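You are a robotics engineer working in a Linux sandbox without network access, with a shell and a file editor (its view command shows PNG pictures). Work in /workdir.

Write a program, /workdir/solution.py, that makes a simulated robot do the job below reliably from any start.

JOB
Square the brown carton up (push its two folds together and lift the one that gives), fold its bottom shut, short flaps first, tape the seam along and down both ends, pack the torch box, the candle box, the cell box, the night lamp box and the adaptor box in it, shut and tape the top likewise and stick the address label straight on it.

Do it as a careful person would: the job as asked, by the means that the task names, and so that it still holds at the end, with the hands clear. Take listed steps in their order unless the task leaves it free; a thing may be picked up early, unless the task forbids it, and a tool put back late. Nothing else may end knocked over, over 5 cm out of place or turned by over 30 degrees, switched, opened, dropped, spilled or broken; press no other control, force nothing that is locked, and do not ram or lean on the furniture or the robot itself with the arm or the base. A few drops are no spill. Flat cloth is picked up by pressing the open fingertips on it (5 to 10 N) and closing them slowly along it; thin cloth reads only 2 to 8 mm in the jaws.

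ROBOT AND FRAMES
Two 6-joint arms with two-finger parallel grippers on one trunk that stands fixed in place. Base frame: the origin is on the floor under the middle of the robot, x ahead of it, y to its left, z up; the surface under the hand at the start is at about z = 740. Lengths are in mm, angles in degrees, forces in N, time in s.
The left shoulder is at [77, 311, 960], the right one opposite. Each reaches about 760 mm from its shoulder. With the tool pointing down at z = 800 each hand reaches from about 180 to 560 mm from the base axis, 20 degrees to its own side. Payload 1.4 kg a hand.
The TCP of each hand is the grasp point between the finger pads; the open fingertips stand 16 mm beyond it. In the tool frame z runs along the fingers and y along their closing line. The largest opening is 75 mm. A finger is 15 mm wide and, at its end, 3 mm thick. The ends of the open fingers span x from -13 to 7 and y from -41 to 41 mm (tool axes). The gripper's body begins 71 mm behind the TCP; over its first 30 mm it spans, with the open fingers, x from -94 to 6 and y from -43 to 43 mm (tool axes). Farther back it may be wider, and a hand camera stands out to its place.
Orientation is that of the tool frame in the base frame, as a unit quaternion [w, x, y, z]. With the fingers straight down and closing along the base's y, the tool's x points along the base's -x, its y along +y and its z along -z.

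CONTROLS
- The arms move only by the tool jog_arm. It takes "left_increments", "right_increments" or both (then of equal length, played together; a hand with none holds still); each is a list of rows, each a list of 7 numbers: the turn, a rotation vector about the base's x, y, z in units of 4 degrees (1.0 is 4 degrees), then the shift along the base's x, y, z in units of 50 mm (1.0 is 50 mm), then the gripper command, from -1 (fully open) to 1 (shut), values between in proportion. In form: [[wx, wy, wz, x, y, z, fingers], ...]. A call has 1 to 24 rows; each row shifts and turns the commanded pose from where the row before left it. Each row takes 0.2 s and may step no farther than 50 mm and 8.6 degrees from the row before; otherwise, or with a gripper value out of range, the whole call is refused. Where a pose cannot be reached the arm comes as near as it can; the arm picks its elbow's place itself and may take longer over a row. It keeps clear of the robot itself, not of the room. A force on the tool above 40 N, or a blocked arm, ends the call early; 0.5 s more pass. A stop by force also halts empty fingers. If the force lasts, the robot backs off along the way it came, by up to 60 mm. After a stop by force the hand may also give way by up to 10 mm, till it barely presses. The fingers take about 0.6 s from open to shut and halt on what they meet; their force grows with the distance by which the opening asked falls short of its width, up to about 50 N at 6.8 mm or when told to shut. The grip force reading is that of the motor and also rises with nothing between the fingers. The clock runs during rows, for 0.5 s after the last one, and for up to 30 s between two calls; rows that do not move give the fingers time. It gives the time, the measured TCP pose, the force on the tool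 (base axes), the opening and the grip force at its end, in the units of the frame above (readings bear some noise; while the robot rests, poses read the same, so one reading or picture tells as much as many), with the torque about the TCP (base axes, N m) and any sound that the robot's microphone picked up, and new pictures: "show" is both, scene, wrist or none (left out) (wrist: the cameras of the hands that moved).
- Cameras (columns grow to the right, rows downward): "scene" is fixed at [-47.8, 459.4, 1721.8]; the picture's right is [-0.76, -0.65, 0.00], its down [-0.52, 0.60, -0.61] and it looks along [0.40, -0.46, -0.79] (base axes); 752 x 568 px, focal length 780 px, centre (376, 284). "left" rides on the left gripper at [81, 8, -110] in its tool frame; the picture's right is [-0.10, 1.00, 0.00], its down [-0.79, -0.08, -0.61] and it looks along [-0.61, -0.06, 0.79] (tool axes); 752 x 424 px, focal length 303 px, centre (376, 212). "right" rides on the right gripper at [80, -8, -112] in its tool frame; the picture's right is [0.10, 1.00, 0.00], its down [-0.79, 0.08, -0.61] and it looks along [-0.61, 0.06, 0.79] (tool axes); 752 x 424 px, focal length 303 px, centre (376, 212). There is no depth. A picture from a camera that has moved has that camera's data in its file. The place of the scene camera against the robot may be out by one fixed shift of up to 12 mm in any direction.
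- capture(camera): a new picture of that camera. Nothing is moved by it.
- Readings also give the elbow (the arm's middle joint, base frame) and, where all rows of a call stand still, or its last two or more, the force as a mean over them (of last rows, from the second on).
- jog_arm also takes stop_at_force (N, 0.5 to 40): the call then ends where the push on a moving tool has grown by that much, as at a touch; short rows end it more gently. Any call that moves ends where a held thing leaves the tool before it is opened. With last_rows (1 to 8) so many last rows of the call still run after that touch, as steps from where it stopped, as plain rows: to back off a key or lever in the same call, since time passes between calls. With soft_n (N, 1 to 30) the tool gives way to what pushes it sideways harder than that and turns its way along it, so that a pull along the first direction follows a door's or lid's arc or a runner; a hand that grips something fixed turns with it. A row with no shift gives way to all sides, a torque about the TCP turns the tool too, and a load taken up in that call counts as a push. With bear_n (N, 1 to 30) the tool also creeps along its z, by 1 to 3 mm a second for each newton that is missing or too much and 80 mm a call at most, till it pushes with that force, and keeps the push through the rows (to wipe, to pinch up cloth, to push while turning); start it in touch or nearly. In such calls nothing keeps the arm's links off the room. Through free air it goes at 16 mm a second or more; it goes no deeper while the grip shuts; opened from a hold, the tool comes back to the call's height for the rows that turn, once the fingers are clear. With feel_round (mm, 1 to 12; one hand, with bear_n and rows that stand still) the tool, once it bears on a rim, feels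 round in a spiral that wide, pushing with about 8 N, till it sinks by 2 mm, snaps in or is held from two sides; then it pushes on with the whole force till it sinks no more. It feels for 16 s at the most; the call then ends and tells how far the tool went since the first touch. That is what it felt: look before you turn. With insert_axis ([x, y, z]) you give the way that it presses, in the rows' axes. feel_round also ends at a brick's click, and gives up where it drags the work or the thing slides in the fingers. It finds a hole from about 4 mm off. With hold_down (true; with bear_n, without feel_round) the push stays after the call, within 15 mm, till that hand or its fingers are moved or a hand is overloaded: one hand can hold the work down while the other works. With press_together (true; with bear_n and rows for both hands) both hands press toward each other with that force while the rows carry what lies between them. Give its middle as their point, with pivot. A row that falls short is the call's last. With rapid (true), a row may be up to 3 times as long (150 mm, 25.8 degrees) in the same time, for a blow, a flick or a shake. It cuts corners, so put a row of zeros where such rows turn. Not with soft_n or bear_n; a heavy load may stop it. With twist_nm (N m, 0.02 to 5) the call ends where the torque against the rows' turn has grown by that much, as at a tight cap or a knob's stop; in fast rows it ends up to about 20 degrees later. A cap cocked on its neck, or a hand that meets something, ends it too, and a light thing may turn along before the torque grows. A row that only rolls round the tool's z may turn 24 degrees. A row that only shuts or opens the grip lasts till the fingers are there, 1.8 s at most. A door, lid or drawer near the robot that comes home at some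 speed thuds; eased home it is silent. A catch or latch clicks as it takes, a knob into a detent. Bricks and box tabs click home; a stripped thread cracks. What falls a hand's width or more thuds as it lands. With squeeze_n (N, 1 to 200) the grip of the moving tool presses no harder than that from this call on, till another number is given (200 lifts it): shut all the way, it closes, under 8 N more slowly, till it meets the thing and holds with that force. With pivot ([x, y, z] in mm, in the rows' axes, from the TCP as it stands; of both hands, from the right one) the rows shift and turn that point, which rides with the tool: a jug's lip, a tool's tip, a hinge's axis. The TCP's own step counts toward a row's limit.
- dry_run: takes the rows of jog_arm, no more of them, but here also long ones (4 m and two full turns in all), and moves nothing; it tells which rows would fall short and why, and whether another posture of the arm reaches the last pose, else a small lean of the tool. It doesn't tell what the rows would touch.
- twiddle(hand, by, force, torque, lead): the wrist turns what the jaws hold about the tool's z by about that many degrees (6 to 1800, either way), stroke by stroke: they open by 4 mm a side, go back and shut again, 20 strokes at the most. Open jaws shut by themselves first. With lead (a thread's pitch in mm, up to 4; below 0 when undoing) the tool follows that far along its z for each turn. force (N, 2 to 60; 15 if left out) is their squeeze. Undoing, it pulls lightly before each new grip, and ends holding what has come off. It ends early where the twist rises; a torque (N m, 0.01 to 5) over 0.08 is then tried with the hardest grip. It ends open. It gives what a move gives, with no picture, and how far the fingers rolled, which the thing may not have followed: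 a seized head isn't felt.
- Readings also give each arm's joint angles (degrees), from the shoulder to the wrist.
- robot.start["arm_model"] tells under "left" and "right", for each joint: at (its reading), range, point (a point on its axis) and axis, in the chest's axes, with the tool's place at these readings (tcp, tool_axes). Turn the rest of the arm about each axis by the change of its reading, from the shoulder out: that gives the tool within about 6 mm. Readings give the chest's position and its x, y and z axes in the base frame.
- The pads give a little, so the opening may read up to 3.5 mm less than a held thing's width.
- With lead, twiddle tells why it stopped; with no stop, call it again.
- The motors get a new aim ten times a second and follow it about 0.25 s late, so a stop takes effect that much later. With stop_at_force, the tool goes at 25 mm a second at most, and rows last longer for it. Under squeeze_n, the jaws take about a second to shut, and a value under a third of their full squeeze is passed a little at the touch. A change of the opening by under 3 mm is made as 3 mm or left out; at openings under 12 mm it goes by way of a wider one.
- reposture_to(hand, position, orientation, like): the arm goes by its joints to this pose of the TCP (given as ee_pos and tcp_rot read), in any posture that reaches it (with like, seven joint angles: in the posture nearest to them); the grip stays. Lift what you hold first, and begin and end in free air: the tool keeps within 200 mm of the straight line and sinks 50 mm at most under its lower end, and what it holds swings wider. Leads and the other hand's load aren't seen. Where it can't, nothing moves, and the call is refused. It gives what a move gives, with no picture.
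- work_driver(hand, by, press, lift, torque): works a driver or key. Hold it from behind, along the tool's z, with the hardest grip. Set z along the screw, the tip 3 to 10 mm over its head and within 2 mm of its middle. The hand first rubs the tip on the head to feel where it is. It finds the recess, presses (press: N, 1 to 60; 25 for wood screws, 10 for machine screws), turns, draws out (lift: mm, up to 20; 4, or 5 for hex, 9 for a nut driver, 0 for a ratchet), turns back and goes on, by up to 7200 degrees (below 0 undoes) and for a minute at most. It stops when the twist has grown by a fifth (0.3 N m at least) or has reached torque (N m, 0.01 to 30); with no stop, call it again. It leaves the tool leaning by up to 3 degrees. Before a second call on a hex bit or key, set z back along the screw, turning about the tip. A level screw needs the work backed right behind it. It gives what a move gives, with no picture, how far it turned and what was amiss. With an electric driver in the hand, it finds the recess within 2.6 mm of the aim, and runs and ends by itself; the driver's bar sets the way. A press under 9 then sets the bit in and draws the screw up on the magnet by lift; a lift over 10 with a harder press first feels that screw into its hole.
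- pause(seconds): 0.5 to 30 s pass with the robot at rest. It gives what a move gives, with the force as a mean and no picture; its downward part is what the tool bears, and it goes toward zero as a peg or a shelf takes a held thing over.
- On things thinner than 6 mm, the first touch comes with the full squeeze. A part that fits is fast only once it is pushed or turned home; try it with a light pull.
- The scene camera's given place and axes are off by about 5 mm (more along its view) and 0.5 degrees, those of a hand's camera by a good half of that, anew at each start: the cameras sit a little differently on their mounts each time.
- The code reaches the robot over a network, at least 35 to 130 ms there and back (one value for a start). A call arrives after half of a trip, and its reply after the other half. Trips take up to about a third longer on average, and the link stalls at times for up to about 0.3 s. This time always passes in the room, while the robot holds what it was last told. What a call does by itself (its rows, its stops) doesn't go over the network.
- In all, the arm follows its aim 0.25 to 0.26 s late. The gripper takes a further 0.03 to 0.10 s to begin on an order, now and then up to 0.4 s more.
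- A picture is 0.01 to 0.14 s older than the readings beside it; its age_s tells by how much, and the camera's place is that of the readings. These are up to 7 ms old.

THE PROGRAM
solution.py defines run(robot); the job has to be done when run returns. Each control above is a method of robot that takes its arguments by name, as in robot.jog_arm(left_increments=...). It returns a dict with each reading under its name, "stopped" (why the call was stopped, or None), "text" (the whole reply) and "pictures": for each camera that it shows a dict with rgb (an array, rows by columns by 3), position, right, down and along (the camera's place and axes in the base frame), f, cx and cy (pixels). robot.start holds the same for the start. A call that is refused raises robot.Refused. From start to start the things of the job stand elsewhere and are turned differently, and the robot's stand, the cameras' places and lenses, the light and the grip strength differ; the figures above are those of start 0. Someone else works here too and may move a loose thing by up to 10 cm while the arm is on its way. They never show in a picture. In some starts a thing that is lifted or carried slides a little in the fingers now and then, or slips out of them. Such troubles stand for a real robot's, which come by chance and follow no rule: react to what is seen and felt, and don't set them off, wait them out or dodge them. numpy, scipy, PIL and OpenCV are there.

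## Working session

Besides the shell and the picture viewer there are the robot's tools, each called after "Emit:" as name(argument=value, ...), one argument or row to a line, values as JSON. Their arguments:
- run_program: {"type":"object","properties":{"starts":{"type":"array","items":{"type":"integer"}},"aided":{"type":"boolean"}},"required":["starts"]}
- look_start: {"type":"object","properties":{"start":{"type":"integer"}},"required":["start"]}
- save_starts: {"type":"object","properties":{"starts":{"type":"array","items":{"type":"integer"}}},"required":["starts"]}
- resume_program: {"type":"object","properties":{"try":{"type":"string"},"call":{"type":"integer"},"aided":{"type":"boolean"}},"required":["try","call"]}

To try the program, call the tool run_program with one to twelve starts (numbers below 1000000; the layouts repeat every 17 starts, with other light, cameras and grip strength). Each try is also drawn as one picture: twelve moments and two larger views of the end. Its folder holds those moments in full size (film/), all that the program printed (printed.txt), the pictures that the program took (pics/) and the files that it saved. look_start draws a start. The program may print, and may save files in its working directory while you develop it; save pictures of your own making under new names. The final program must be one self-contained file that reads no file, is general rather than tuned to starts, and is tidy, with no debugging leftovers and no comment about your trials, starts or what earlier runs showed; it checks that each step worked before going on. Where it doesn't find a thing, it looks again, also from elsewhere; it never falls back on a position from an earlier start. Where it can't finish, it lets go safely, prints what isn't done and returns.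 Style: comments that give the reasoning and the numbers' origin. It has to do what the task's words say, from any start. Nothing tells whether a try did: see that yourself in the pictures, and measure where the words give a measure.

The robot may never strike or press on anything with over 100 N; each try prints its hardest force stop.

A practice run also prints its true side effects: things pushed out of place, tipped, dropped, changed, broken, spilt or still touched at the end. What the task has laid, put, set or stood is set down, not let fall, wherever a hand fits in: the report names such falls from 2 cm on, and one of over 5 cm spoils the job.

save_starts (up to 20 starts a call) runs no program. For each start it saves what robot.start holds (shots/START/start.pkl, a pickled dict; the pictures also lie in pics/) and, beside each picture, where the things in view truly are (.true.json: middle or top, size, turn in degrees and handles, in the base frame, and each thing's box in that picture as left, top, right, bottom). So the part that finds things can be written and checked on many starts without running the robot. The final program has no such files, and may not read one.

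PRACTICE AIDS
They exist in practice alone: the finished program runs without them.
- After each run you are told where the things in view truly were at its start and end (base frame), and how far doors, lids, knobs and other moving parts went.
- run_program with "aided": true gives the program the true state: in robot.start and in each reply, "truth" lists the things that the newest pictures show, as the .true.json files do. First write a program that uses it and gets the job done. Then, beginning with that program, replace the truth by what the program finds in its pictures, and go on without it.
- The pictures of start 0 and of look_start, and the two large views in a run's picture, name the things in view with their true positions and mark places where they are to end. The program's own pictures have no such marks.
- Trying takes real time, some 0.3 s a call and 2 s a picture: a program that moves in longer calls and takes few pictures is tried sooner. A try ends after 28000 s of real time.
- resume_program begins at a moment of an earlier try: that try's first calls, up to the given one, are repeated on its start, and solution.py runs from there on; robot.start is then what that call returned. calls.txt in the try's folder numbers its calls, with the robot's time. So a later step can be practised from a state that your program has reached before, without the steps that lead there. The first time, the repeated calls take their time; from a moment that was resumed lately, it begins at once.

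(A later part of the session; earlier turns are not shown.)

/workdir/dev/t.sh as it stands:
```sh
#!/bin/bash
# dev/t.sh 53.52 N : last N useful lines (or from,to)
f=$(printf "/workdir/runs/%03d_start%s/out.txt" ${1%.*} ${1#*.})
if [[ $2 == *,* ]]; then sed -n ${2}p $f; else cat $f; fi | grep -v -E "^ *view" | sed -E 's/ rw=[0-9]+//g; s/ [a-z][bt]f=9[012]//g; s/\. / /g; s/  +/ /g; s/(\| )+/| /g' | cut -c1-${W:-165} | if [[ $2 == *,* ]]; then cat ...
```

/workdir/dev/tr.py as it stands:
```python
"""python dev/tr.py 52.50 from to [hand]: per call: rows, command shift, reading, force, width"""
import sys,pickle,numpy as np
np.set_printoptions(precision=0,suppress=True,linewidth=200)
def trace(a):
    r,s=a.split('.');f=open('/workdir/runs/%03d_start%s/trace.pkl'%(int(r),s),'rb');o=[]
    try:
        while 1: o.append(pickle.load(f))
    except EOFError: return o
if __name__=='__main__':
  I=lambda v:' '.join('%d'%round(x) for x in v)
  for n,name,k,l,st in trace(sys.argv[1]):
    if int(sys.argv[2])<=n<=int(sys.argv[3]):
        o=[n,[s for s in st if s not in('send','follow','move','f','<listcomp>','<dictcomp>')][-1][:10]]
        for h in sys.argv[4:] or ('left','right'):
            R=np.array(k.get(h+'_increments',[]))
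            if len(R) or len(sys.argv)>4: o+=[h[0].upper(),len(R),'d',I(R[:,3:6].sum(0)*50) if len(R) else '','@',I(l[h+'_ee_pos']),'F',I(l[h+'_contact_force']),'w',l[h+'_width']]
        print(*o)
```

View /tmp/m.png

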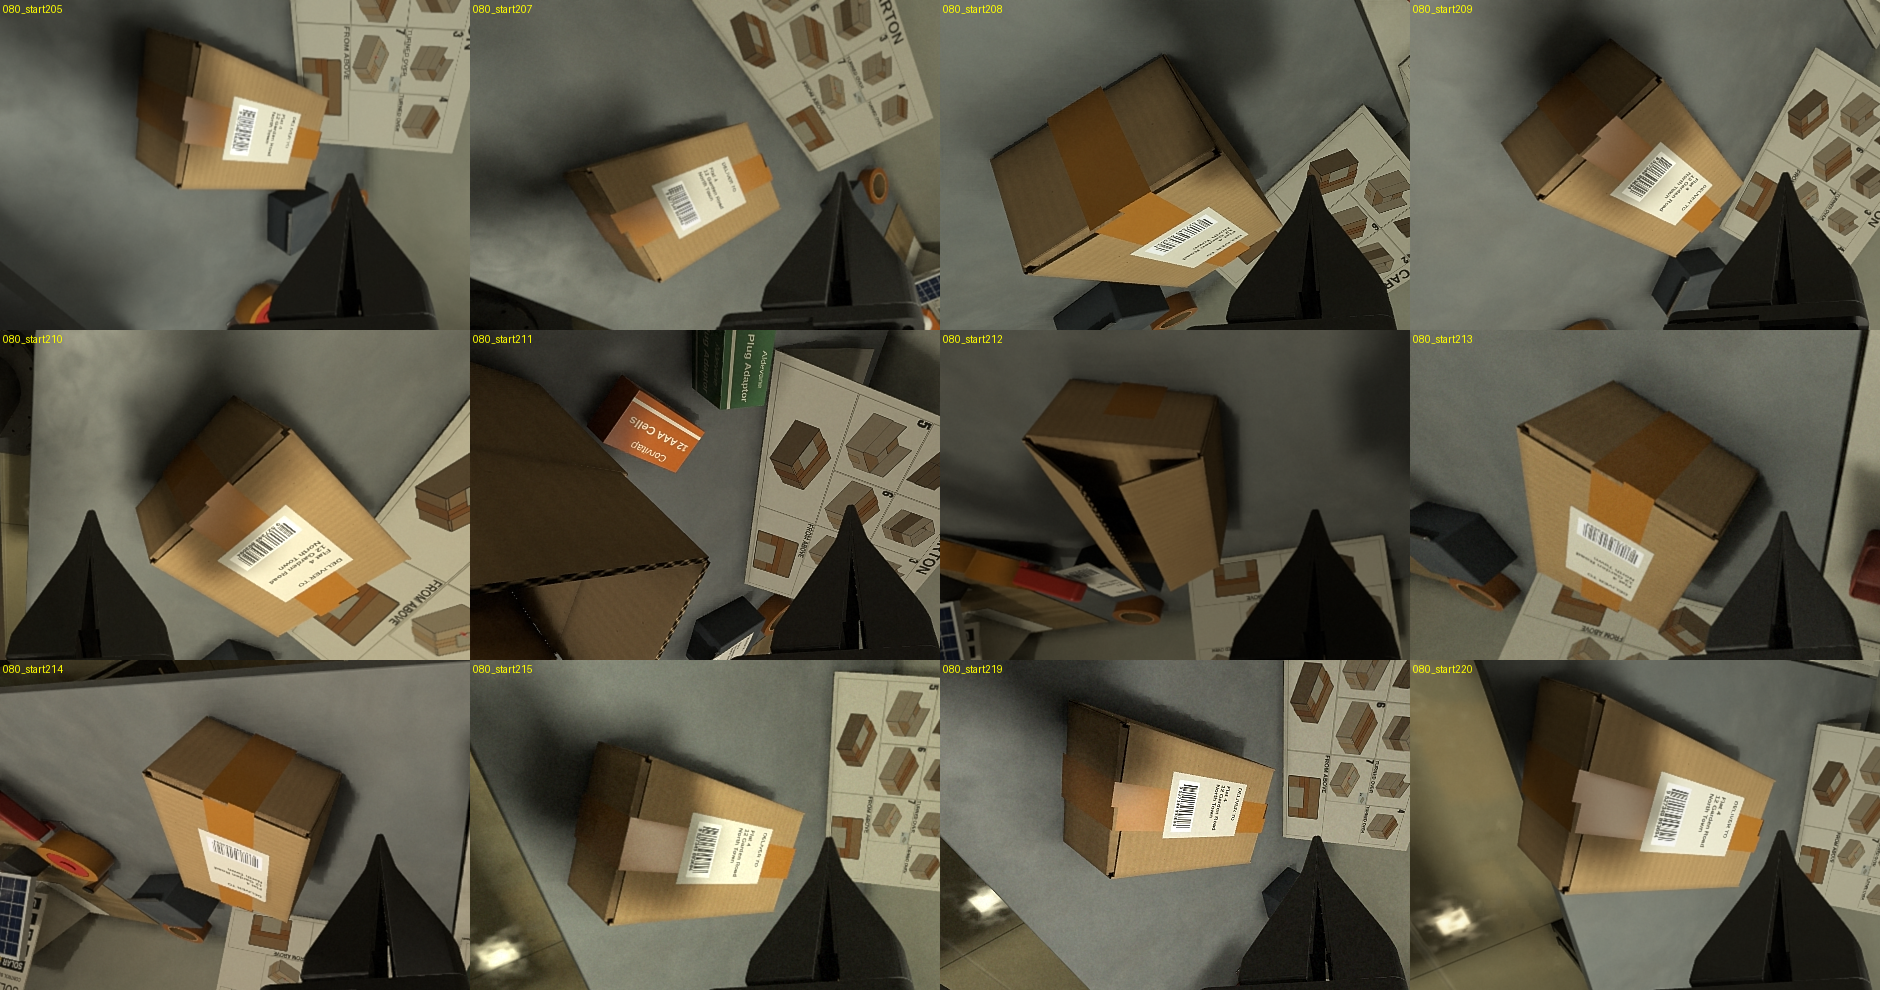

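```bash
cd /workdir; W=170 dev/t.sh 80.211 345,432; cat src/j_pack.py
```

```text
 why | wall:4 wall:3 wall:3 wall:4 | |
 see #649 candle box 0.85 [460 -99 755.] -36.2
 width 45.9
 held candle box [-1.6 0.2 -1.9] [-0.2 -0.9 -0 ] 3.2
 see #658 candle box 0.81 [470 70 957.] -28.1
 see #658 candle box 0.76 [470 70 955.] -28.3
 see #661 carton 0.96 [442 88 791.] -27.4 c 92.5 [-3 -3 -1 -0.]
 plan pack the candle box [ 10.9 -2.9 -2.8 -21.1 3.8 -9 -5.5] risk 0.33
 #670 
 slot
== 8 packing the cell box call 670 t=1132 cpu=145
 see #673 cell box 0.92 [638 71 752.] -39.8
 plan move the cell box [ -1.4 50.3 7.4 0 330.4 -116.6 20.8] risk 4.66
 why risk150:-117 grip_risk4:-3 | risk4:4 | finger:2 grip_risk4:-3 | joint:4
 by right 90
 drag cell box right [ -6 -70 55.5 52.8 -3 -0 ] risk 0.95
 why risk70:41 | |
 see #684 cell box 0.86 [637 71 752.] -39.3
 plan move the cell box [ 2.3 51 7.4 0 329.4 -117.5 21.6] risk 4.85
 why risk150:-118 grip_risk4:-3 | arm:10 risk4:3 | finger:2 grip_risk4:-3 | |
 by right 90
 drag cell box right [ -0.9 -70 54.1 51.6 -3.4 0.1] risk 0.97
 why risk70:37 | |
 see #697 cell box 0.92 [635 71 752.] -38.7
 plan move the cell box [ -8.2 49 0.9 10.2 350.1 -117.2 34.4] risk 6.14
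 why risk150:-117 risk0.1:0 grip_risk4:-4 | risk4:3 | finger:3 grip_risk4:-4 | |
 by right -90
!! TROUBLE no room to move the cell box
 #698 
 see #705 carton 0.97 [443 88 792.] -28.1 c 92.6 [-2 -2 -2 0.]
 see #709 cell box 0.94 [638 70 752.] -39.8
 plan move the cell box [ -5.2 49.8 7.9 0 332.1 -115.6 15.2] risk 4.35
 why risk150:-116 grip_risk4:-3 | risk4:5 | finger:1 grip_risk4:-3 | |
 by right 90
 drag cell box right [ -3.5 -70 54.6 52.2 -5.4 0.1] risk 0.97
 why risk70:39 | |
 see #720 cell box 0.92 [636 75 752.] -38.1
 plan move the cell box [ -8.7 50.5 10 0.2 331.9 -115.9 16.7] risk 4.88
 why risk150:-116 grip_risk4:-4 | risk4:5 | finger:1 grip_risk4:-4 | |
 by right 90
 drag cell box left [ -6.2 -3.8 -66.8 61.8 -43.6 -0.3] risk 1.47
 why risk25:23 risk70:4 | |
!! TROUBLE no room to move the cell box
 #721 
 see #728 carton 0.96 [442 88 791.] -28.3 c 92.5 [-3 -2 -1 2.]
 see #732 cell box 0.93 [638 70 752.] -39.9
 plan move the cell box [ -4.5 50 8.3 0 329.8 -114.4 15 ] risk 4.49
 why risk150:-114 grip_risk4:-4 | risk4:4 | finger:2 grip_risk4:-4 | |
 by right 90
 drag cell box right [ -2.6 -63.4 53.3 51.4 -2 0.1] risk 1.00
 why risk70:35 | |
 see #743 cell box 0.92 [636 75 752.] -38.7
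 plan move the cell box [ -7 50 1.3 9.8 352 -115.9 35.1] risk 6.50
 why risk150:-116 risk0.1:-0 grip_risk4:-4 | risk4:2 | finger:2 grip_risk4:-4 | |
 by right -90
 drag cell box right [ -5.9 -70 55.5 52.9 -0.2 0.1] risk 1.05
 why risk70:41 | |
 see #754 cell box 0.91 [637 71 752.] -39.7
 plan move the cell box [ -2.6 50.4 8.6 0.1 331.3 -115.9 17.8] risk 4.70
 why risk150:-116 grip_risk4:-4 | risk4:4 | finger:1 grip_risk4:-4 | |
 by right 90
!! TROUBLE no room to move the cell box
 #755 
 see #762 carton 0.96 [443 87 792.] -28.1 c 92.8 [-3 -2 -1 1.]
 see #766 cell box 0.92 [638 71 752.] -40.1
 plan move the cell box [ -6.1 49.6 8.9 0 333.2 -115.3 22 ] risk 5.00
 why risk150:-115 grip_risk4:-4 | risk4:4 | finger:1 grip_risk4:-4 | joint:4
 by right 90
 drag cell box left [ -4.6 -2.3 -70.6 55.7 -6.6 -0.3] risk 1.45
 why risk25:24 risk70:3 | |
!! TROUBLE no room to move the cell box
 #767 
# ---------------------------------------------------------------------------------------------
# Packing. The boxes go in two lanes toward the far end, which leaves the near flap room to be
# creased. A slot is a box's place along and across the carton and the height of what it lies on.
# ---------------------------------------------------------------------------------------------

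SLOTS = dict(zip(BOXES, ((38, -35, 0), (37, 32, 0), (-4, 31, 30), (55, -31, 38), (70, 31, 30))))
FLOOR = 8.5 - DEPTH / 2 - 1.5   # two layers of flaps, from the carton's middle
RELEASE = 8.0                   # there is room for the fingers to open by this much
USUAL_LEAN = 40.0               # most boxes go in held near their far end, with about this lean
GENTLY = 12.0                   # newtons; enough for a box, and too little to dent it


def box_grip(box, along, lean, tilt=0, askew=0):
    """The hand on a box, in the box's frame. The fingertips go 20 mm down its sides at most."""
    height = box.size[2]
    level = np.maximum(height - 20, 7 + span(box) / 2 * np.abs(sin(tilt)))
    return shift(along, 0, level - height / 2) @ rz(askew) @ rx(tilt) @ ry(-lean) @ DOWN @ raised(-TIP)


def span(box):
    """How wide the hand opens for a box."""
    return min(box.size[1] + 22, FULL_OPENING)


def faced(box, hand, turn=0):
    """The same box, described with its x pointing away from the arm: along it, or at `turn` to that."""
    turn += 90 * (box.size[1] > box.size[0])
    turn += 180 * ((box.pose @ rz(turn))[:2, 0] @ (origin(box.pose) - ARM_BASE[hand])[:2] < 0)
    return box.reframed(rz(turn))


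def at_and_over(tool):
    """The pose of a grip, and the one from which it is approached."""
    return tool, raised(25) @ tool @ raised(-25)


def pick_box(bot, hand, name, grip):
    """Take a box and lift it. The width between the fingers tells whether they have it."""
    arm = bot.arm[hand]
    bot.hover(hand, name, lambda box: at_and_over(box.pose @ grip)[1], span(bot.things[name]))
    box = bot.things[name]
    tool = box.pose @ grip
    bot.settle({hand: tool})
    width = bot.fingers(hand, 0, GENTLY, rows=7)
    log("  width", width)  # DEBUG
    if not -6 < width - box.size[1] < 10:       # a box that is gripped aslant reads wider
        raise Trouble("the %s was missed" % name)
    box.pose = tool @ shift(0, origin(inverse(tool) @ arm.pose)[1], 0) @ inverse(grip)
    bot.take(hand, name)
    bot.move({hand: at_and_over(tool)[1]}, learn=0.7)


def put_box(bot, hand, pose, opening):
    """Set the held box down. Had it slipped out on the way, the robot would have stopped."""
    tool = pose @ inverse(bot.arm[hand].held.pose)
    bot.settle({hand: raised(12) @ tool}, 2.5)
    bot.move({hand: raised(-3) @ tool}, speed=30)
    if origin(bot.arm[hand].pose - tool)[2] > 18:       # the lowest box is 24 mm high
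        raise Trouble("the %s does not go down" % bot.arm[hand].holds)
    bot.release(hand, opening)


def grip_bounds(box):
    """Bounds on the numbers of `box_grip`. Tilted further, the upper finger would miss the box."""
    return (-10, 0, -box.size[2] / 2, -12), (10, 60, box.size[2] / 2, 12)


def grip_risk(bot, hand, box, pose, blocks, rows):
    """The risk in taking the box from this pose, or in leaving it there."""
    aslant = 0.3 * np.abs(rows[:, 2:4]).sum(-1)     # a degree adds this much to the width between the pads
    total = 0.05 * ((rows[:, :4] / (30, 100, 10, 10)) ** 2).sum(-1)
    total = total + 0.5 * nearness(span(box) - box.size[1] - aslant - 8, 4)
    return total + sum(0.7 * bot.risk({hand: tool}, span(box), blocks, alone=True)
                       for tool in at_and_over(pose @ box_grip(box, *rows.T[:4])))


def grip_options(bot, name, blocks):
    """(Least risk, hand, turn) for each hand and each way round in which it can span the box."""
    boxes = {(hand, turn): faced(bot.things[name], hand, turn) for hand in HANDS for turn in (0, 90)}
    return [(least(partial(grip_risk, bot, hand, box, box.pose, blocks), *grip_bounds(box))[0], hand, turn)
            for (hand, turn), box in boxes.items() if box.size[1] < FULL_OPENING - 6]


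def when_packing(bot, name):
    """The blocks that will be round a box when it is its turn to be packed."""
    if bot.to_pack is None:
        upright = Carton(np.eye(4))
        upright.flaps[LOWER] = 90
        bot.to_pack = upright.but(pose=work_place(bot, upright)[0])
    return bot.blocks("carton", *list(BOXES)[:list(BOXES).index(name) + 1]) + bot.to_pack.blocks()


def plan_box_move(bot, name, room, lean=None):
    """How to move a box away from the balls of `room`, to where the left hand can take it with this
    lean. Without one it isn't due yet, and may be moved again. Gives the risk, the hand, the box as
    that faces it, the grip and the spot."""
    others, later, lying = bot.blocks(name), when_packing(bot, name), faced(bot.things[name], "left")
    to_pack = box_grip(lying, lying.size[0] / 2 - 32, USUAL_LEAN if lean is None else lean)

    def spots(rows):
        return shift(rows[..., 4], rows[..., 5], TABLE + lying.size[2] / 2) @ rz(rows[..., 6])

    def risk(hand, turn, rows):
        box, spot = faced(lying, hand, turn), spots(rows)
        balls = move_balls(spot, fill(lying.parts, 30))
        total = nearness(gaps(balls, others).min(-1), 10) + nearness(bot.table_margin(balls[..., :3]), 8)
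        total = total + nearness(gap_between(balls, room), 8) + 0.2 * nearness(rows[:, 5], 150) + abs(turn) / 450
        total = total + nearness((spot[:, :3, 0] * unit(origin(spot) - ARM_BASE["left"])).sum(-1), 0.1)
        total = total + sum(grip_risk(bot, hand, box, pose, others, rows) for pose in (box.pose, spot @ rz(turn)))
        then = sum(0.5 * bot.risk({"left": tool}, span(lying), later, alone=True, margin=6)
                   for tool in at_and_over(spot @ to_pack))
        return total + (0.6 * then / (0.6 + then) if lean is None else then)

    bounds = np.hstack([grip_bounds(lying), [(230, -150, -100), (680, 480, 60)]])
    grips = grip_options(bot, name, others)
    options = [(hand, turn) for value, hand, across in grips if value < min(grips)[0] + 1 for turn in {across, -across}]
    hand, turn = min(options, key=lambda option: least(partial(risk, *option), *bounds, 400, 6)[0])
    row, box = choose(partial(risk, hand, turn), *bounds, "move the " + name, 600, 12, np.inf), faced(lying, hand, turn)
    log("  by", hand, turn)  # DEBUG
    return risk(hand, turn, row[None])[0], hand, box, box_grip(box, *row[:4]), spots(row) @ rz(turn)


def carry_box(bot, hand, box, grip, spot):
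    bot.things[box.name] = box
    bot.rest(OTHER[hand])
    pick_box(bot, hand, box.name, grip)
    bot.travel(hand, at_and_over(spot @ grip)[1], 180)
    put_box(bot, hand, spot, span(box))
    bot.move({hand: at_and_over(spot @ grip)[1]}, speed=150)
    bot.things[box.name] = faced(box.but(pose=spot), "left")
    bot.rest("right")


def move_box(bot, name, room, lean=None):
    """A box that is hard to get at is first dragged into the open."""
    for bearable in (1.3, 2.0, np.inf):
        value, *plan = plan_box_move(bot, name, room, lean)
        if value < bearable or not bot.drag(name):
            break
    if value > MOST_RISK:
        raise Trouble("no room to move the " + name)
    carry_box(bot, *plan)


def fetch_boxes(bot, room):
    """Boxes that would be hard to get at behind the carton are fetched while that lies flat."""
    for name in BOXES:
        now, later = (min(grip_options(bot, name, blocks))[0] for blocks in (bot.blocks(name), when_packing(bot, name)))
        log("  grips", name, "%.2f %.2f" % (now, later))  # DEBUG
        if later > now + 0.2:
            value, *plan = plan_box_move(bot, name, room, USUAL_LEAN)
            if value < min(later + 0.5, 2):
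                carry_box(bot, *plan)
                bot.rest("left")


def way_in(carton, box, row, share):
    """The box on its way into its slot (share 0) from above the flaps (1). The row gives its tilt
    toward the middle, then how far ahead and how pitched it is at three points of the way."""
    along, across, level = SLOTS[box.name]
    weights = [np.interp(share, (0, 0.25, 0.5, 1), point) for point in np.eye(4)[1:]]
    middle = vec(along + row[..., 1:4] @ weights, across * (1 - share),
                 FLOOR + level + box.size[2] / 2 + (200 - level) * share)
    return levelled(carton.pose) @ shift(middle) @ rx(row[..., 0] * np.sign(across)) @ ry(-row[..., 4:] @ weights)


def way_in_risk(bot, box, grip, rows):
    """From palm to camera the hand is nearly as long as the carton. Brushing a wall does no harm,
    but nothing may come down on the rim."""
    carton, opening = bot.things["carton"], box.size[1] + RELEASE
    flaps = [carton.panel(side, UPPER) for side in range(4)]
    rim = [(pose @ raised(half[2]), half * (1, 1, 0)) for pose, half in flaps]
    total, steps = 0.03 * ((rows / (8, 40, 40, 40, 25, 25, 25)) ** 2).sum(-1), []
    for share in np.linspace(0, 1, 13):
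        at = way_in(carton, box, rows, share)
        balls = np.concatenate([move_balls(at @ grip, sparse(hand_balls(opening))),
                                move_balls(at, vec(*corners(box.parts).T, 0))], -2)
        steps.append(nearness(gaps(balls, rim).min(-1) - 4, 6)
                     + 0.5 * nearness(gaps(balls, carton.blocks()[1::3]).min(-1), 3)
                     + 0.5 * nearness(gaps(balls, carton.blocks()[::3]).min(-1), 3))
        if share in (0, 0.5, 1):
            total = total + bot.risk({"left": at @ grip}, opening, bot.blocks("carton", box.name))
    return total + np.max(steps, 0) + np.mean(steps, 0)


def fell_in(bot, name):
    """Whether the box has slipped out over the carton, and does not lie anywhere outside it."""
    def beyond_walls():
        spot = origin(inverse(bot.things["carton"].pose) @ bot.things[name].pose)
        return (np.abs(spot[:2]) - (LENGTH / 2, WIDTH / 2)).max()

    if beyond_walls() > 25:
        return False
    try:
        bot.look(name, HANDS)
    except Trouble:
        return True
    return beyond_walls() < 0


def pack_box(name, bot, attempt):
    """The left hand sets one box down in its slot, after laying it ready if the grip that fits
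    into the carton can't be taken where it lies."""
    if attempt and fell_in(bot, name):
        del bot.things[name]
        return
    back_to_work(bot, attempt)
    bot.rest("right")
    bot.to_pack = bot.things["carton"]
    left, low, high = bot.arm["left"], (0, -20, -30, -40, -20, -25, -25), (12, 20, 30, 40, 20, 25, 25)

    def packing(rows):
        return 0.15 * (rows[:, 0] / 30) ** 2 + way_in_risk(bot, box, box_grip(box, *rows.T[:2]), rows[:, 2:])

    def picking_too(rows):
        return packing(rows) + sum(bot.risk({"left": tool}, span(box), bot.blocks(name))
                                   for tool in at_and_over(box.pose @ box_grip(box, *rows.T[:2])))

    box = bot.things[name] = faced(bot.look(name, ["left"]), "left")
    bounds = (-20, -15) + low, (12 + box.size[0] / 6, 42) + high
    value, row = least(packing, *bounds)
    if least(picking_too, *bounds)[0] > value + 0.5:
        move_box(bot, name, fill(bot.things["carton"].blocks(), 110), row[1])
        box = bot.things[name]
    pick_box(bot, "left", name, box_grip(box, *choose(picking_too, *bounds, "pack the " + name)[:2]))
    held = left.held

    def tools(row, *shares):
        return [way_in(bot.things["carton"], box, row, share) @ inverse(held.pose) for share in shares]

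    bot.travel("left", tools(np.zeros(7), 1)[0], 180)
    bot.check_hold("left", CAMERA_ERRORS, 10)
    if not bot.glance("carton", CAMERA_ERRORS, carton_freedom(1, 3, 0)):
        bot.look("carton", ["right"], carton_freedom(1, 10, 0))
        bot.rest("right")
    row = choose(partial(way_in_risk, bot, box, inverse(held.pose)), low, high, "pack the " + name)
    bot.move({"left": tools(row, 1)}, learn=0.8)
    try:
        bot.move({"left": tools(row, 0.85, 0.7)}, learn=0.6)
        bot.move({"left": tools(row, 0.5, 0.25)})
        put_box(bot, "left", way_in(bot.things["carton"], box, row, 0), box.size[1] + RELEASE)
    finally:    # on any other way out, the hand would catch on the carton
        bot.relax("left")
        way_out = [tool for tool in tools(row, 0.25, 0.5, 0.75) if origin(tool - left.pose)[2] > 0]
        bot.move({"left": way_out + tools(row, 1)}, speed=100)
    del bot.things[name]
    peek(bot, "left"); log("  slot", *[(n[:3], place(inverse(bot.robot.G @ bot.things["carton"].pose), t["centre"]).round(), t["tilt"]) for n, t in bot.robot.T.items() if n == name])  # DEBUG
```

```bash
cd /workdir; cat src/g_watch.py | grep -v DEBUG
```

```text
# ---------------------------------------------------------------------------------------------
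# Keeping track of things. All are found once; each is measured again just before it is touched.
# ---------------------------------------------------------------------------------------------

# Joint angles from which a hand sees the table. Each joint varies widely, so its error shows.
SURVEY = ((-10, 0, 75, 75, 100, -65), (10, 15, 60, 70, 85, -95), (60, -15, 120, 65, 130, -90),
          (65, 15, 85, 70, 120, -100), (65, 0, 100, 70, 145, 0), (45, 10, 70, 75, 80, 75),
          (65, 20, 75, 55, 105, 105), (0, 20, 95, 45, 30, 100), (-20, -5, 105, 55, 25, 90))
REST = (-20, -10, 90, 76, 62, -42)      # high up and to the side, looking at the middle
# Until the table has been seen, the arms keep above all that could stand on it or beside it.
UNSEEN = [block((500, 0, 790), (700, 1600, 120)), block((760, 0, 880), (400, 1600, 280)),
          block((500, 720, 830), (700, 400, 200)), block((500, -780, 850), (700, 400, 300))]
SLIDES = vec(50, 50, 0, 0, 0, 20)       # how a thing on the table may differ from what is expected
PROVEN = 0.7                            # a wrongly placed outline meets edges along 0.6 of it at most


def carton_freedom(corner=6.0, flaps=6.0, tilt=0.7):
    """Like SLIDES, with the degrees by which its corner and its upper flaps may be out."""
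    return np.r_[50, 50, 2 * tilt, tilt, tilt, 20, corner, np.broadcast_to(flaps, 4), [4 * tilt] * 4]


FLAT = carton_freedom(0, 0, 0)


class Watcher(Planner):
    """A planner that learns from pictures where the things are."""

    def __init__(self, robot):
        super().__init__(robot)
        self.cameras = {name: Camera(name) for name in CAMERA_ERRORS}

    def view(self, name):
        view = View(self.cameras[name], self.robot.capture(camera=name)["pictures"][name], self.arm)
        self.cameras[name].mount = view.mount
        return view

    def rest(self, *hands):
        for hand in hands:
            if np.abs(self.arm[hand].q - REST).max() > 5:
                self.travel(hand, self.arm[hand].tool_pose(REST))
            if not self.arm[hand].anchored:
                self.anchor(hand)

    def table_margin(self, points, pose=None):
        """How far all of the points lie inside the table's edges."""
        local = place_all(inverse(self.things["table"].pose if pose is None else pose), points)
        return (TABLE_SIZE / 2 - np.abs(local))[..., :2].min((-1, -2))

    def tour(self, again):
        """Pictures of the whole table, taken from somewhat other places each time."""
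        self.things = {"unseen": Thing(np.eye(4), UNSEEN)}
        self.rest(*HANDS)
        views = []
        for hand in HANDS:
            for q in SURVEY:
                self.travel(hand, self.arm[hand].tool_pose(q + again * vec(-8, -3, -2, 0, -8, 0)), opening=0)
                views.append(self.view(hand))
            self.rest(hand)
        return views + [self.view("scene")]

    def calibrate(self, names, views, reaches):
        """Measure these things together with the errors of the arms and cameras."""
        things = fit([self.things[name] for name in names], [FLAT] + [SLIDES] * (len(names) - 1),
                     views, self.blocks("table", *names), reaches, calibrate=True)
        self.things.update(zip(names, things))
        for hand, arm in self.arm.items():
            errors = self.cameras[hand].errors
            arm.base, arm.offset = Linkage(hand, errors[BASE]).base, errors[JOINTS]

    def find_table(self, views):
        """The wall behind it and the floor before it are greyish too, so its edges decide."""
        self.things["board"] = self.locate("board", [board_at(shift(780, 50, BOARD_LEVEL))], views, SLIDES, 300, 30)
        points, board = corners(self.things["carton"].blocks()), origin(self.things["board"].pose)

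        def possible(poses):    # under all but a flap of the carton, with the leaflet on its back half
            return (self.table_margin(points, poses) > -FLAP) & (np.abs(board[0] - origin(poses)[..., 0] - 190) < 85)

        def best(tables):
            return max((fit([table], [SLIDES], views, BODY, (20, 5))[0] for table in tables), key=lambda t: t.proof)

        table = best(find(table_at(shift(570, y, TABLE)), views, (170, 120), 6, possible) for y in (-280, -100, 80))
        poses = table.pose @ shift(np.arange(-420, 421, 35), 0, 0)
        self.things["table"] = best([table] + [table.but(pose=pose) for pose in poses if possible(pose)])

    def survey(self, attempt=0):
        """Find everything. The flat carton, large and of known size, serves as a calibration chart."""
        views = self.tour(attempt)
        for camera in self.cameras.values():
            camera.grey = np.median(np.vstack([v.table_shades() for v in views if v.camera is camera]), 0)
        flat = Carton(np.eye(4)).lying(shift(400, 0, TABLE), 2.0)
        self.things = {"carton": find(flat, views, (220, 300), 60)}
        self.calibrate(["carton"], views, (60, 25, 8, 4))
        self.find_table(views)
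        table = self.things["table"].pose @ shift(0, 0, -TABLE)
        wanted = {"gun": Gun(table @ shift(0, 0, GUN_LEVEL)),
                  "feeder": feeder_at(table @ shift(0, 0, LABEL_LEVEL))}
        wanted.update({name: Box(name, table @ raised(TABLE + size[2] / 2)) for name, size in BOXES.items()})
        for name, thing in wanted.items():
            self.things[name] = self.locate(name, [thing], views, SLIDES, TABLE_SIZE[:2] / 2,
                                            90 if name in BOXES else 45)
        self.calibrate(["carton"] + [name for name in ("gun", "feeder", *BOXES)
                                     if self.things[name].proof > PROVEN], views, (6, 4))
        missing = [name for name, thing in self.things.items() if thing.proof < PROVEN and name != "table"]
        if missing:
            raise Trouble("not found: " + ", ".join(missing))

    def locate(self, name, guesses, views, freedom, reach, turn):
        """The best fitting of the guesses, taken as they are or moved to where their colour shows."""
        others, found, tried = self.blocks(name, "table") + self.carried(), [], []

        def untried(poses):
            return gaps(vec(*origin(poses).T, 0), others + tried) > 10

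        def proof():
            return max([thing.proof for thing in found], default=0)

        for guess in guesses:
            if np.max(reach) < 200 and proof() < 0.85:
                found += [fit([guess], [freedom], views, others, reaches)[0] for reaches in ((7, 4), (20, 7, 4))]
        for enough in (0.85, 0.75, PROVEN, PROVEN):
            spots = []
            for guess in guesses:
                if proof() < enough:
                    rough = find(guess, views, reach, turn, untried)
                    found += fit([rough], [freedom], views, others, (30, 10, 4))
                    spots.append(block(origin(rough.pose), (30, 30, 30)))
            tried += spots
        best = max(found, key=lambda thing: thing.proof)
        if name in BOXES and best.proof < 0.85:     # a shadow or the table's edge may run beside it
            for aside, turned in ((-7, -5), (-7, 5), (7, -5), (7, 5)):
                beside = best.but(pose=best.pose @ shift(0, aside, 0) @ rz(turned))
                found += fit([beside], [freedom], views, others, (7, 4))
        return max(found, key=lambda thing: thing.proof)

    def in_sight(self, hand, tools, opening, points, blocks):
        """The share of the points that the hand's camera would see from each of the tool poses."""
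        mount = self.cameras[hand].mount
        eyes = origin(tools @ mount)[..., None, :]
        rays, distances = unit(points - eyes), norm(points - eyes)
        local = rays @ (tools @ mount)[..., :3, :3]
        seen = (np.abs(local[..., :2]) < local[..., 2:] * (1.1, 0.62)).all(-1)    # the picture's edges
        seen &= depth_along(eyes, rays, blocks) > distances
        other = sparse(self.balls(OTHER[hand])) + (0, 0, 0, 15)
        for balls in (move_balls(tools, hand_balls(opening)[:-7] + (0, 0, 0, 4)), other):
            centres = balls[..., :3] - eyes
            along = rays @ np.swapaxes(centres, -1, -2)
            aside = (norm(centres) ** 2 - balls[..., 3] ** 2)[..., None, :] - along**2
            seen &= ~((aside < 0) & (along > 0) & (along < distances[..., None])).any(-1)
        return seen.mean(-1)

    def face(self, hand, points, hiding, distance, elsewhere=False):
        """Take a hand to where its camera sees the points, from about that far."""
        arm, blocks, middle = self.arm[hand], self.blocks(), points.mean(0)
        mount = self.cameras[hand].mount
        bearing, eye = atan2(*(middle - origin(arm.base))[1::-1]), origin(arm.pose @ mount)

        def tools(rows):
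            swing, lean, roll, across, down, far = np.moveaxis(rows, -1, 0)
            target = place(mount, unit(vec(across, down, 1)) * far[..., None] * distance)
            return shift(middle) @ rz(bearing + swing) @ ry(-lean) @ DOWN @ rz(roll) @ shift(-target)

        def risk(rows):
            poses = tools(rows)
            sight = unit(middle - origin(poses @ mount))
            # Seen aslant and from the hand's own side, walls and flaps show their height.
            cost = 2 * (1 - self.in_sight(hand, poses, 0, points, hiding))
            cost += norm(sight - unit(vec(0.45, 0.5 * MIRROR[hand], -0.75))) ** 2
            cost += 0.3 * (rows[:, 5] - 1) ** 2 + 0.03 * norm(arm.joints(poses)[0] - arm.q) / 60
            cost += elsewhere * np.exp(-norm(origin(poses @ mount) - eye) / 100)
            return 0.15 * cost + self.risk({hand: poses}, 0, blocks, margin=25)

        row = choose(risk, (-70, -10, -110, -0.8, -0.55, 0.7), (70, 80, 110, 0.8, 0.1, 1.4), "look", 300, 6)
        self.travel(hand, tools(row), opening=0)

    def glance(self, name, cameras, freedom=SLIDES, guesses=(), reach=130, turn=45):
        """Measure a thing from where the cameras are now. False if it doesn't show well enough."""
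        views = [self.view(camera) for camera in cameras]
        thing = self.locate(name, [self.things[name], *guesses], views, freedom, reach, turn)
        if name == "carton" and freedom[7] >= 10:
            others = self.blocks(name, "table") + self.carried()
            thing, = fit([find_flaps(thing, views)], [freedom], views, others, (7, 4))
        good = thing.proof > PROVEN and thing.doubt[:2].max() < 3
        if good:
            self.things[name] = thing
        return good

    def shows(self, colour, points, cameras):
        """The share of the points at which the cameras see this colour."""
        views = map(self.view, cameras)
        seen = sum(sample(view.map_of(colour), view.project(points) / 2).sum((0, 1)) for view in views)
        return seen[0] / (seen[1] + 1)

    def hover(self, hand, name, pose_for, opening=FULL_OPENING):
        """Go to a pose next to a thing, and make sure that nobody has moved it meanwhile."""
        planned = self.things[name]
        for _ in range(3):
            before = self.things[name]
            self.travel(hand, pose_for(before), opening=opening)
            seen = self.glance(name, [hand, "scene"])
            if not seen:
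                self.look(name, [hand])
            if self.things[name].away_from(planned) > 35:   # the grip has to be planned anew
                break
            if seen and self.things[name].away_from(before) < 12:
                return
        raise Trouble("the %s has been moved" % name)

    def confirm_carton(self):
        """With the hands about to touch the carton, make sure that nobody has moved it meanwhile."""
        before = self.things["carton"]
        if self.glance("carton", CAMERA_ERRORS, carton_freedom(1, 2)) and self.things["carton"].away_from(before) > 12:
            raise Trouble("the carton has been moved")
        self.things["carton"] = before

    def check_hold(self, hand, cameras, noticeable):
        """Measure how the held thing sits in the fingers. It can only slide and turn along the pads."""
        arm, views = self.arm[hand], [self.view(camera) for camera in cameras]
        gripped = arm.held.but(pose=arm.pose @ arm.held.pose, hand=arm.pose)
        unmoved, seen = (fit([gripped], [vec(5, 1, 5, 0.7, turn, 0.7)], views, self.blocks("table"), reaches)[0]
                         for turn, reaches in ((0.3, (5,)), (6, (20, 8, 4))))
        if unmoved.proof < min(PROVEN, seen.proof - 0.12) and seen.proof > 0.6 and seen.away_from(gripped) > noticeable:
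            arm.held.pose = inverse(arm.pose) @ seen.pose

    def look(self, name, hands, freedom=SLIDES, guesses=()):
        """Go and measure a thing. If it isn't where it should be, look from elsewhere and wider."""
        thing, hiding = self.things[name], self.blocks(name, "table")
        points = np.random.default_rng(0).permutation(corners(thing.blocks()))[:24]
        distance = 160 + 0.7 * norm(np.ptp(points, axis=0))
        for again in range(4):
            for hand in hands:
                self.face(hand, points, hiding, distance + 50 * again, elsewhere=again > 0)
            shapes = [*guesses, *thing.tumbled()] if again else guesses
            leaning = np.pad(again * vec(0, 0, 2, 3, 3), (0, len(freedom) - 5))
            if self.glance(name, (*hands, "scene"), freedom + leaning, shapes, 130 + 60 * again**2, 45 + 45 * again):
                return self.things[name]
        raise Trouble("the %s can't be found" % name)

    def drag(self, name):
        """Draw a thing nearer and into the open, with the fingertips on the part to be gripped.
        A row is how far it goes in x and y, the hand's turn, lean and roll, and how far ahead of
        the middle it presses. False if there is no room."""
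        thing, others = self.things[name], self.blocks(name)
        pose, half = part = thing.blocks()[0]
        top = origin(raised(100) @ pose)
        top = top + DOWNWARD * depth_along(top, DOWNWARD, [part])

        def way(row):
            return vec(row[..., 0], row[..., 1], 0)

        def touch(row, share, height=0):
            point = top + (0, 0, height) + share * way(row) + row[..., 5:] * half.min() * unit(way(row))
            return touching(rz(row[..., 2]) @ ry(-row[..., 3]) @ DOWN @ rz(row[..., 4]), point, DOWNWARD, 10)

        def risk(hand, rows):
            now, midway, end = (gaps(move_balls(shift(share * way(rows)), fill([part], 30)), others).min(-1)
                                for share in (0, 0.4, 1))
            total = nearness(end, 25) + 0.3 * nearness(midway - np.minimum(now, 10), 5) + 0.05 * (rows[:, 3] / 25) ** 2
            total = total + 0.5 * (rows[:, 5] + 0.3) ** 2       # pressed behind its middle, a box does not roll over
            total = total + 0.5 * nearness(way(rows) @ unit(ARM_BASE[hand] - top), 70)
            total = total + nearness(self.table_margin((top + way(rows))[:, None]) - 20, 10)
            return total + sum(self.risk({hand: touch(rows, share)[0]}, 10, others, alone=True) for share in (0, 1))

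        bounds = (-70, -70, -90, -10, -100, -0.3), (70, 70, 90, 80, 100, 0.7)
        options = [(*least(partial(risk, hand), *bounds, 900, 16), hand) for hand in HANDS]
        value, row, hand = min(options, key=lambda option: option[0])
        if value > MOST_RISK or norm(way(row)) < 15:
            return False
        self.rest(OTHER[hand])
        self.travel(hand, touch(row, 0, 30)[0], opening=10)
        self.settle({hand: touch(row, 0, 8)[0]}, 2.5)
        for share, force in ((0, 5), (0.5, 5), (1, 5), (1, 1)):
            pose, spot = touch(row, share)
            self.move({hand: pose}, {hand: (force * (DOWNWARD + 0.5 * np.sign(share) * unit(way(row))), spot)}, 50)
        self.move({hand: touch(row, 1, 40)[0]}, speed=150)
        thing.pose = shift(way(row)) @ thing.pose
        self.look(name, [hand])
        return True
```

```bash
cd /workdir; W=150 dev/t.sh 80.211 8,70; python dev/tr.py 80.211 673 686 right; ls runs/080_start211/pics | awk -F_ '$1>=670 && $1<=700' | tr '\n' ' '
```

```text
 see #43 candle box 0.99 [373 45 755.] -25.6
 see #43 cell box 0.92 [549 126 752.] -28.3
 see #43 night lamp box 0.95 [456 160 760.] -101.9
 see #43 adaptor box 0.92 [704 129 760.] 88.7
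== 0 squaring the carton call 43 t=64 cpu=10
 see #48 carton 0.97 [ 459 -232 747.] -89.5 c 2.6 [0 0 0 0.]
 plan stand the carton [433.6 -26.8 -37.4] risk 0.57
 why | |
 plan stand the carton [436.6 74.8 -25.4] risk 1.06
 why risk10:14 | |
 plan move the torch box [ 0.1 29 -0.1 0.5 599.5 182.4 -16.9] risk 0.51
 why risk150:182 | |
 by left 0
 see #52 torch box 0.89 [557 7 759.] -3.1
 width 37.2
 plan move the candle box [ 1.6 2.4 0.5 -0.5 315.9 149.9 -90.3] risk 0.96
 why risk150:150 | finger:-14 palm:-37 arm:-29 | finger:-19 palm:-15 arm:10
 by left 0
 see #67 candle box 0.92 [373 44 755.] -25.5
 width 45.9
 >> 73 stopped in row 4 (left hand): the held thing left the tool; the commanded pose is now the measured one
!! TROUBLE stopped in row 4 (left hand): the held thing left the tool; the commanded pose is now the measured one
 #76 
 see #85 carton 0.96 [ 459 -231 747.] -89.5 c 2.6 [0 0 0 0.]
 plan stand the carton [433.4 -28.1 -37.1] risk 0.42
 why | |
 plan move the candle box [ 2.8 7.6 0 -0.1 350.4 158.7 43.7] risk 1.00
 why risk150:159 | finger:-9 palm:-33 arm:-8 | palm:-27
 by left 0
 see #89 candle box 0.92 [372 43 755.] -26.4
 width 45.9
 grips torch box 0.02 0.02
 grips candle box 0.02 7.59
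 plan move the candle box [ 0.5 5 8.2 0 299 -133.3 -90.2] risk 2.18
 why risk10:8 risk8:3 risk8:7 risk150:-133 | |
 by left 0
 grips cell box 0.05 2.52
 plan move the cell box [ 2.9 15.5 9.4 0.1 300.4 -150 -89.6] risk 2.68
 why risk10:6 risk8:1 risk8:7 risk150:-150 | |
 by left 0
 grips night lamp box 0.02 60.52
 plan move the night lamp box [ 1 13.5 0.8 -0 299.3 -146.5 -89.6] risk 2.63
 why risk10:5 risk8:1 risk8:6 risk150:-146 | |
 by left 0
 grips adaptor box 0.59 0.77
 plan square up [ 17 -7.4 23.5 5.7 -37.4] risk 0.02
 see #105 carton 0.96 [ 462 -230 748.] -89.7 c 1.4 [-0 1 -1 3.]
 slid [-123.7 21.2 15.7]
 pin 3.0 7.0 1.8 9.3
 #115 
 slid [-123.6 21.3 11.1]
 pin 3.0 4.5 1.4 3.2
 #124 
 table 0.9 [-3.8 0.9 4.1]
 meet [ 0.1 -1.4 0.8] [ 2.1 -3.7 -1.7]
 meet [ 0.5 -4.5 1 ] [ 1.9 -6.7 0.2]
 13 [ 7 -9 -1.] 41.9 [ 2 -8 -3.] 2.5
 25 [ 9 -9 -4.] 41.9 [ 2 -8 -2.] 2.6
 36 [4 1 3.] 41.9 [ 3 -6 -1.] 3.0
674 travel R 0 d  @ 332 -342 1100 F 2 0 0 w 67.9
675 travel R 16 d 301 407 -289 @ 630 64 818 F -3 -2 1 w 9.6
676 settle R 2 d 1 0 -25 @ 631 65 791 F 0 -2 0 w 9.6
677 drag R 7 d -29 -18 -60 @ 630 65 782 F 2 1 6 w 9.6
678 drag R 6 d 4 -51 6 @ 622 9 759 F 0 0 5 w 9.6
679 drag R 4 d -3 -34 3 @ 618 -13 759 F 7 5 0 w 9.6
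680 drag R 6 d 19 24 39 @ 618 -14 762 F -1 1 -1 w 9.6
681 drag R 4 d 4 9 54 @ 624 -7 814 F 0 0 -2 w 9.6
682 travel R 15 d -15 -79 72 @ 611 -80 890 F 4 0 -2 w 0.0
685 travel R 15 d 18 149 -89 @ 633 66 821 F -8 -5 1 w 9.9
686 settle R 3 d -5 -2 -32 @ 627 64 786 F -7 -3 1 w 9.9
680_left.json 680_left.png 681_scene.json 681_scene.png 688_left.json 688_left.png 689_right.json 689_right.png 690_scene.json 690_scene.png 691_left.json 691_left.png 692_right.json 692_right.png 693_scene.json 693_scene.png 
```

```bash
cd /workdir; cat dev/pic.py | head -30; python dev/pic.py 3 0.8 80.211:680,681,688,689,690,692; grep -n "BOXES =" -A4 src/d_things.py
```

```text
"""python dev/pic.py cols scale [@l,t,r,b] RUN:n,n,n ...  -> /tmp/m.png  (RUN like 41.12)"""
import sys,cv2,numpy as np,pickle,glob,os
exec(open('/workdir/dev/data.py').read().split('def rgb')[0])
cols,k=int(sys.argv[1]),float(sys.argv[2]);ims=[];crop=None
if os.path.exists('/tmp/m.png'): os.remove('/tmp/m.png')
for a in sys.argv[3:]:
    if a[0]=='@': crop=[int(v) for v in a[1:].split(',')] if a[1:] else None;continue
    r,ns=a.split(':');S=shots('%03d_start%s'%(int(r.split('.')[0]),r.split('.')[1]))
    for n in ns.split(','):
        s=min(S,key=lambda s:abs(s['n']-int(n)));im=cv2.imread(s['file'])
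        if crop: im=im[crop[1]:crop[3],crop[0]:crop[2]]
        im=np.uint8(255*(cv2.resize(im,None,fx=k,fy=k,interpolation=cv2.INTER_AREA if k<1 else cv2.INTER_CUBIC)/255.)**.8);cv2.putText(im,'%s #%d'%(r,s['n']),(3,14),0,.5,(0,255,255));ims.append(im)
h,w=(max(i.shape[j] for i in ims) for j in (0,1));ims=[np.pad(i,((0,h-i.shape[0]),(0,w-i.shape[1]),(0,0))) for i in ims]
while len(ims)%cols: ims.append(ims[0]*0)
cv2.imwrite('/tmp/m.png',np.vstack([np.hstack(ims[i:i+cols]) for i in range(0,len(ims),cols)]))
9:BOXES = {"torch box": (125, 38, 38), "candle box": (130, 46, 30), "cell box": (68, 48, 24),
10-         "night lamp box": (75, 50, 40), "adaptor box": (66, 50, 40)}
11-BOX_COLOURS = dict(zip(BOXES, ("black", "white", "orange", "blue", "green")))
12-LABEL, LABEL_LEVEL = vec(114, 76, 0.3), TABLE + 75
13-BOARD_LEAN, BOARD_LEVEL = 30.0, TABLE + 133
```

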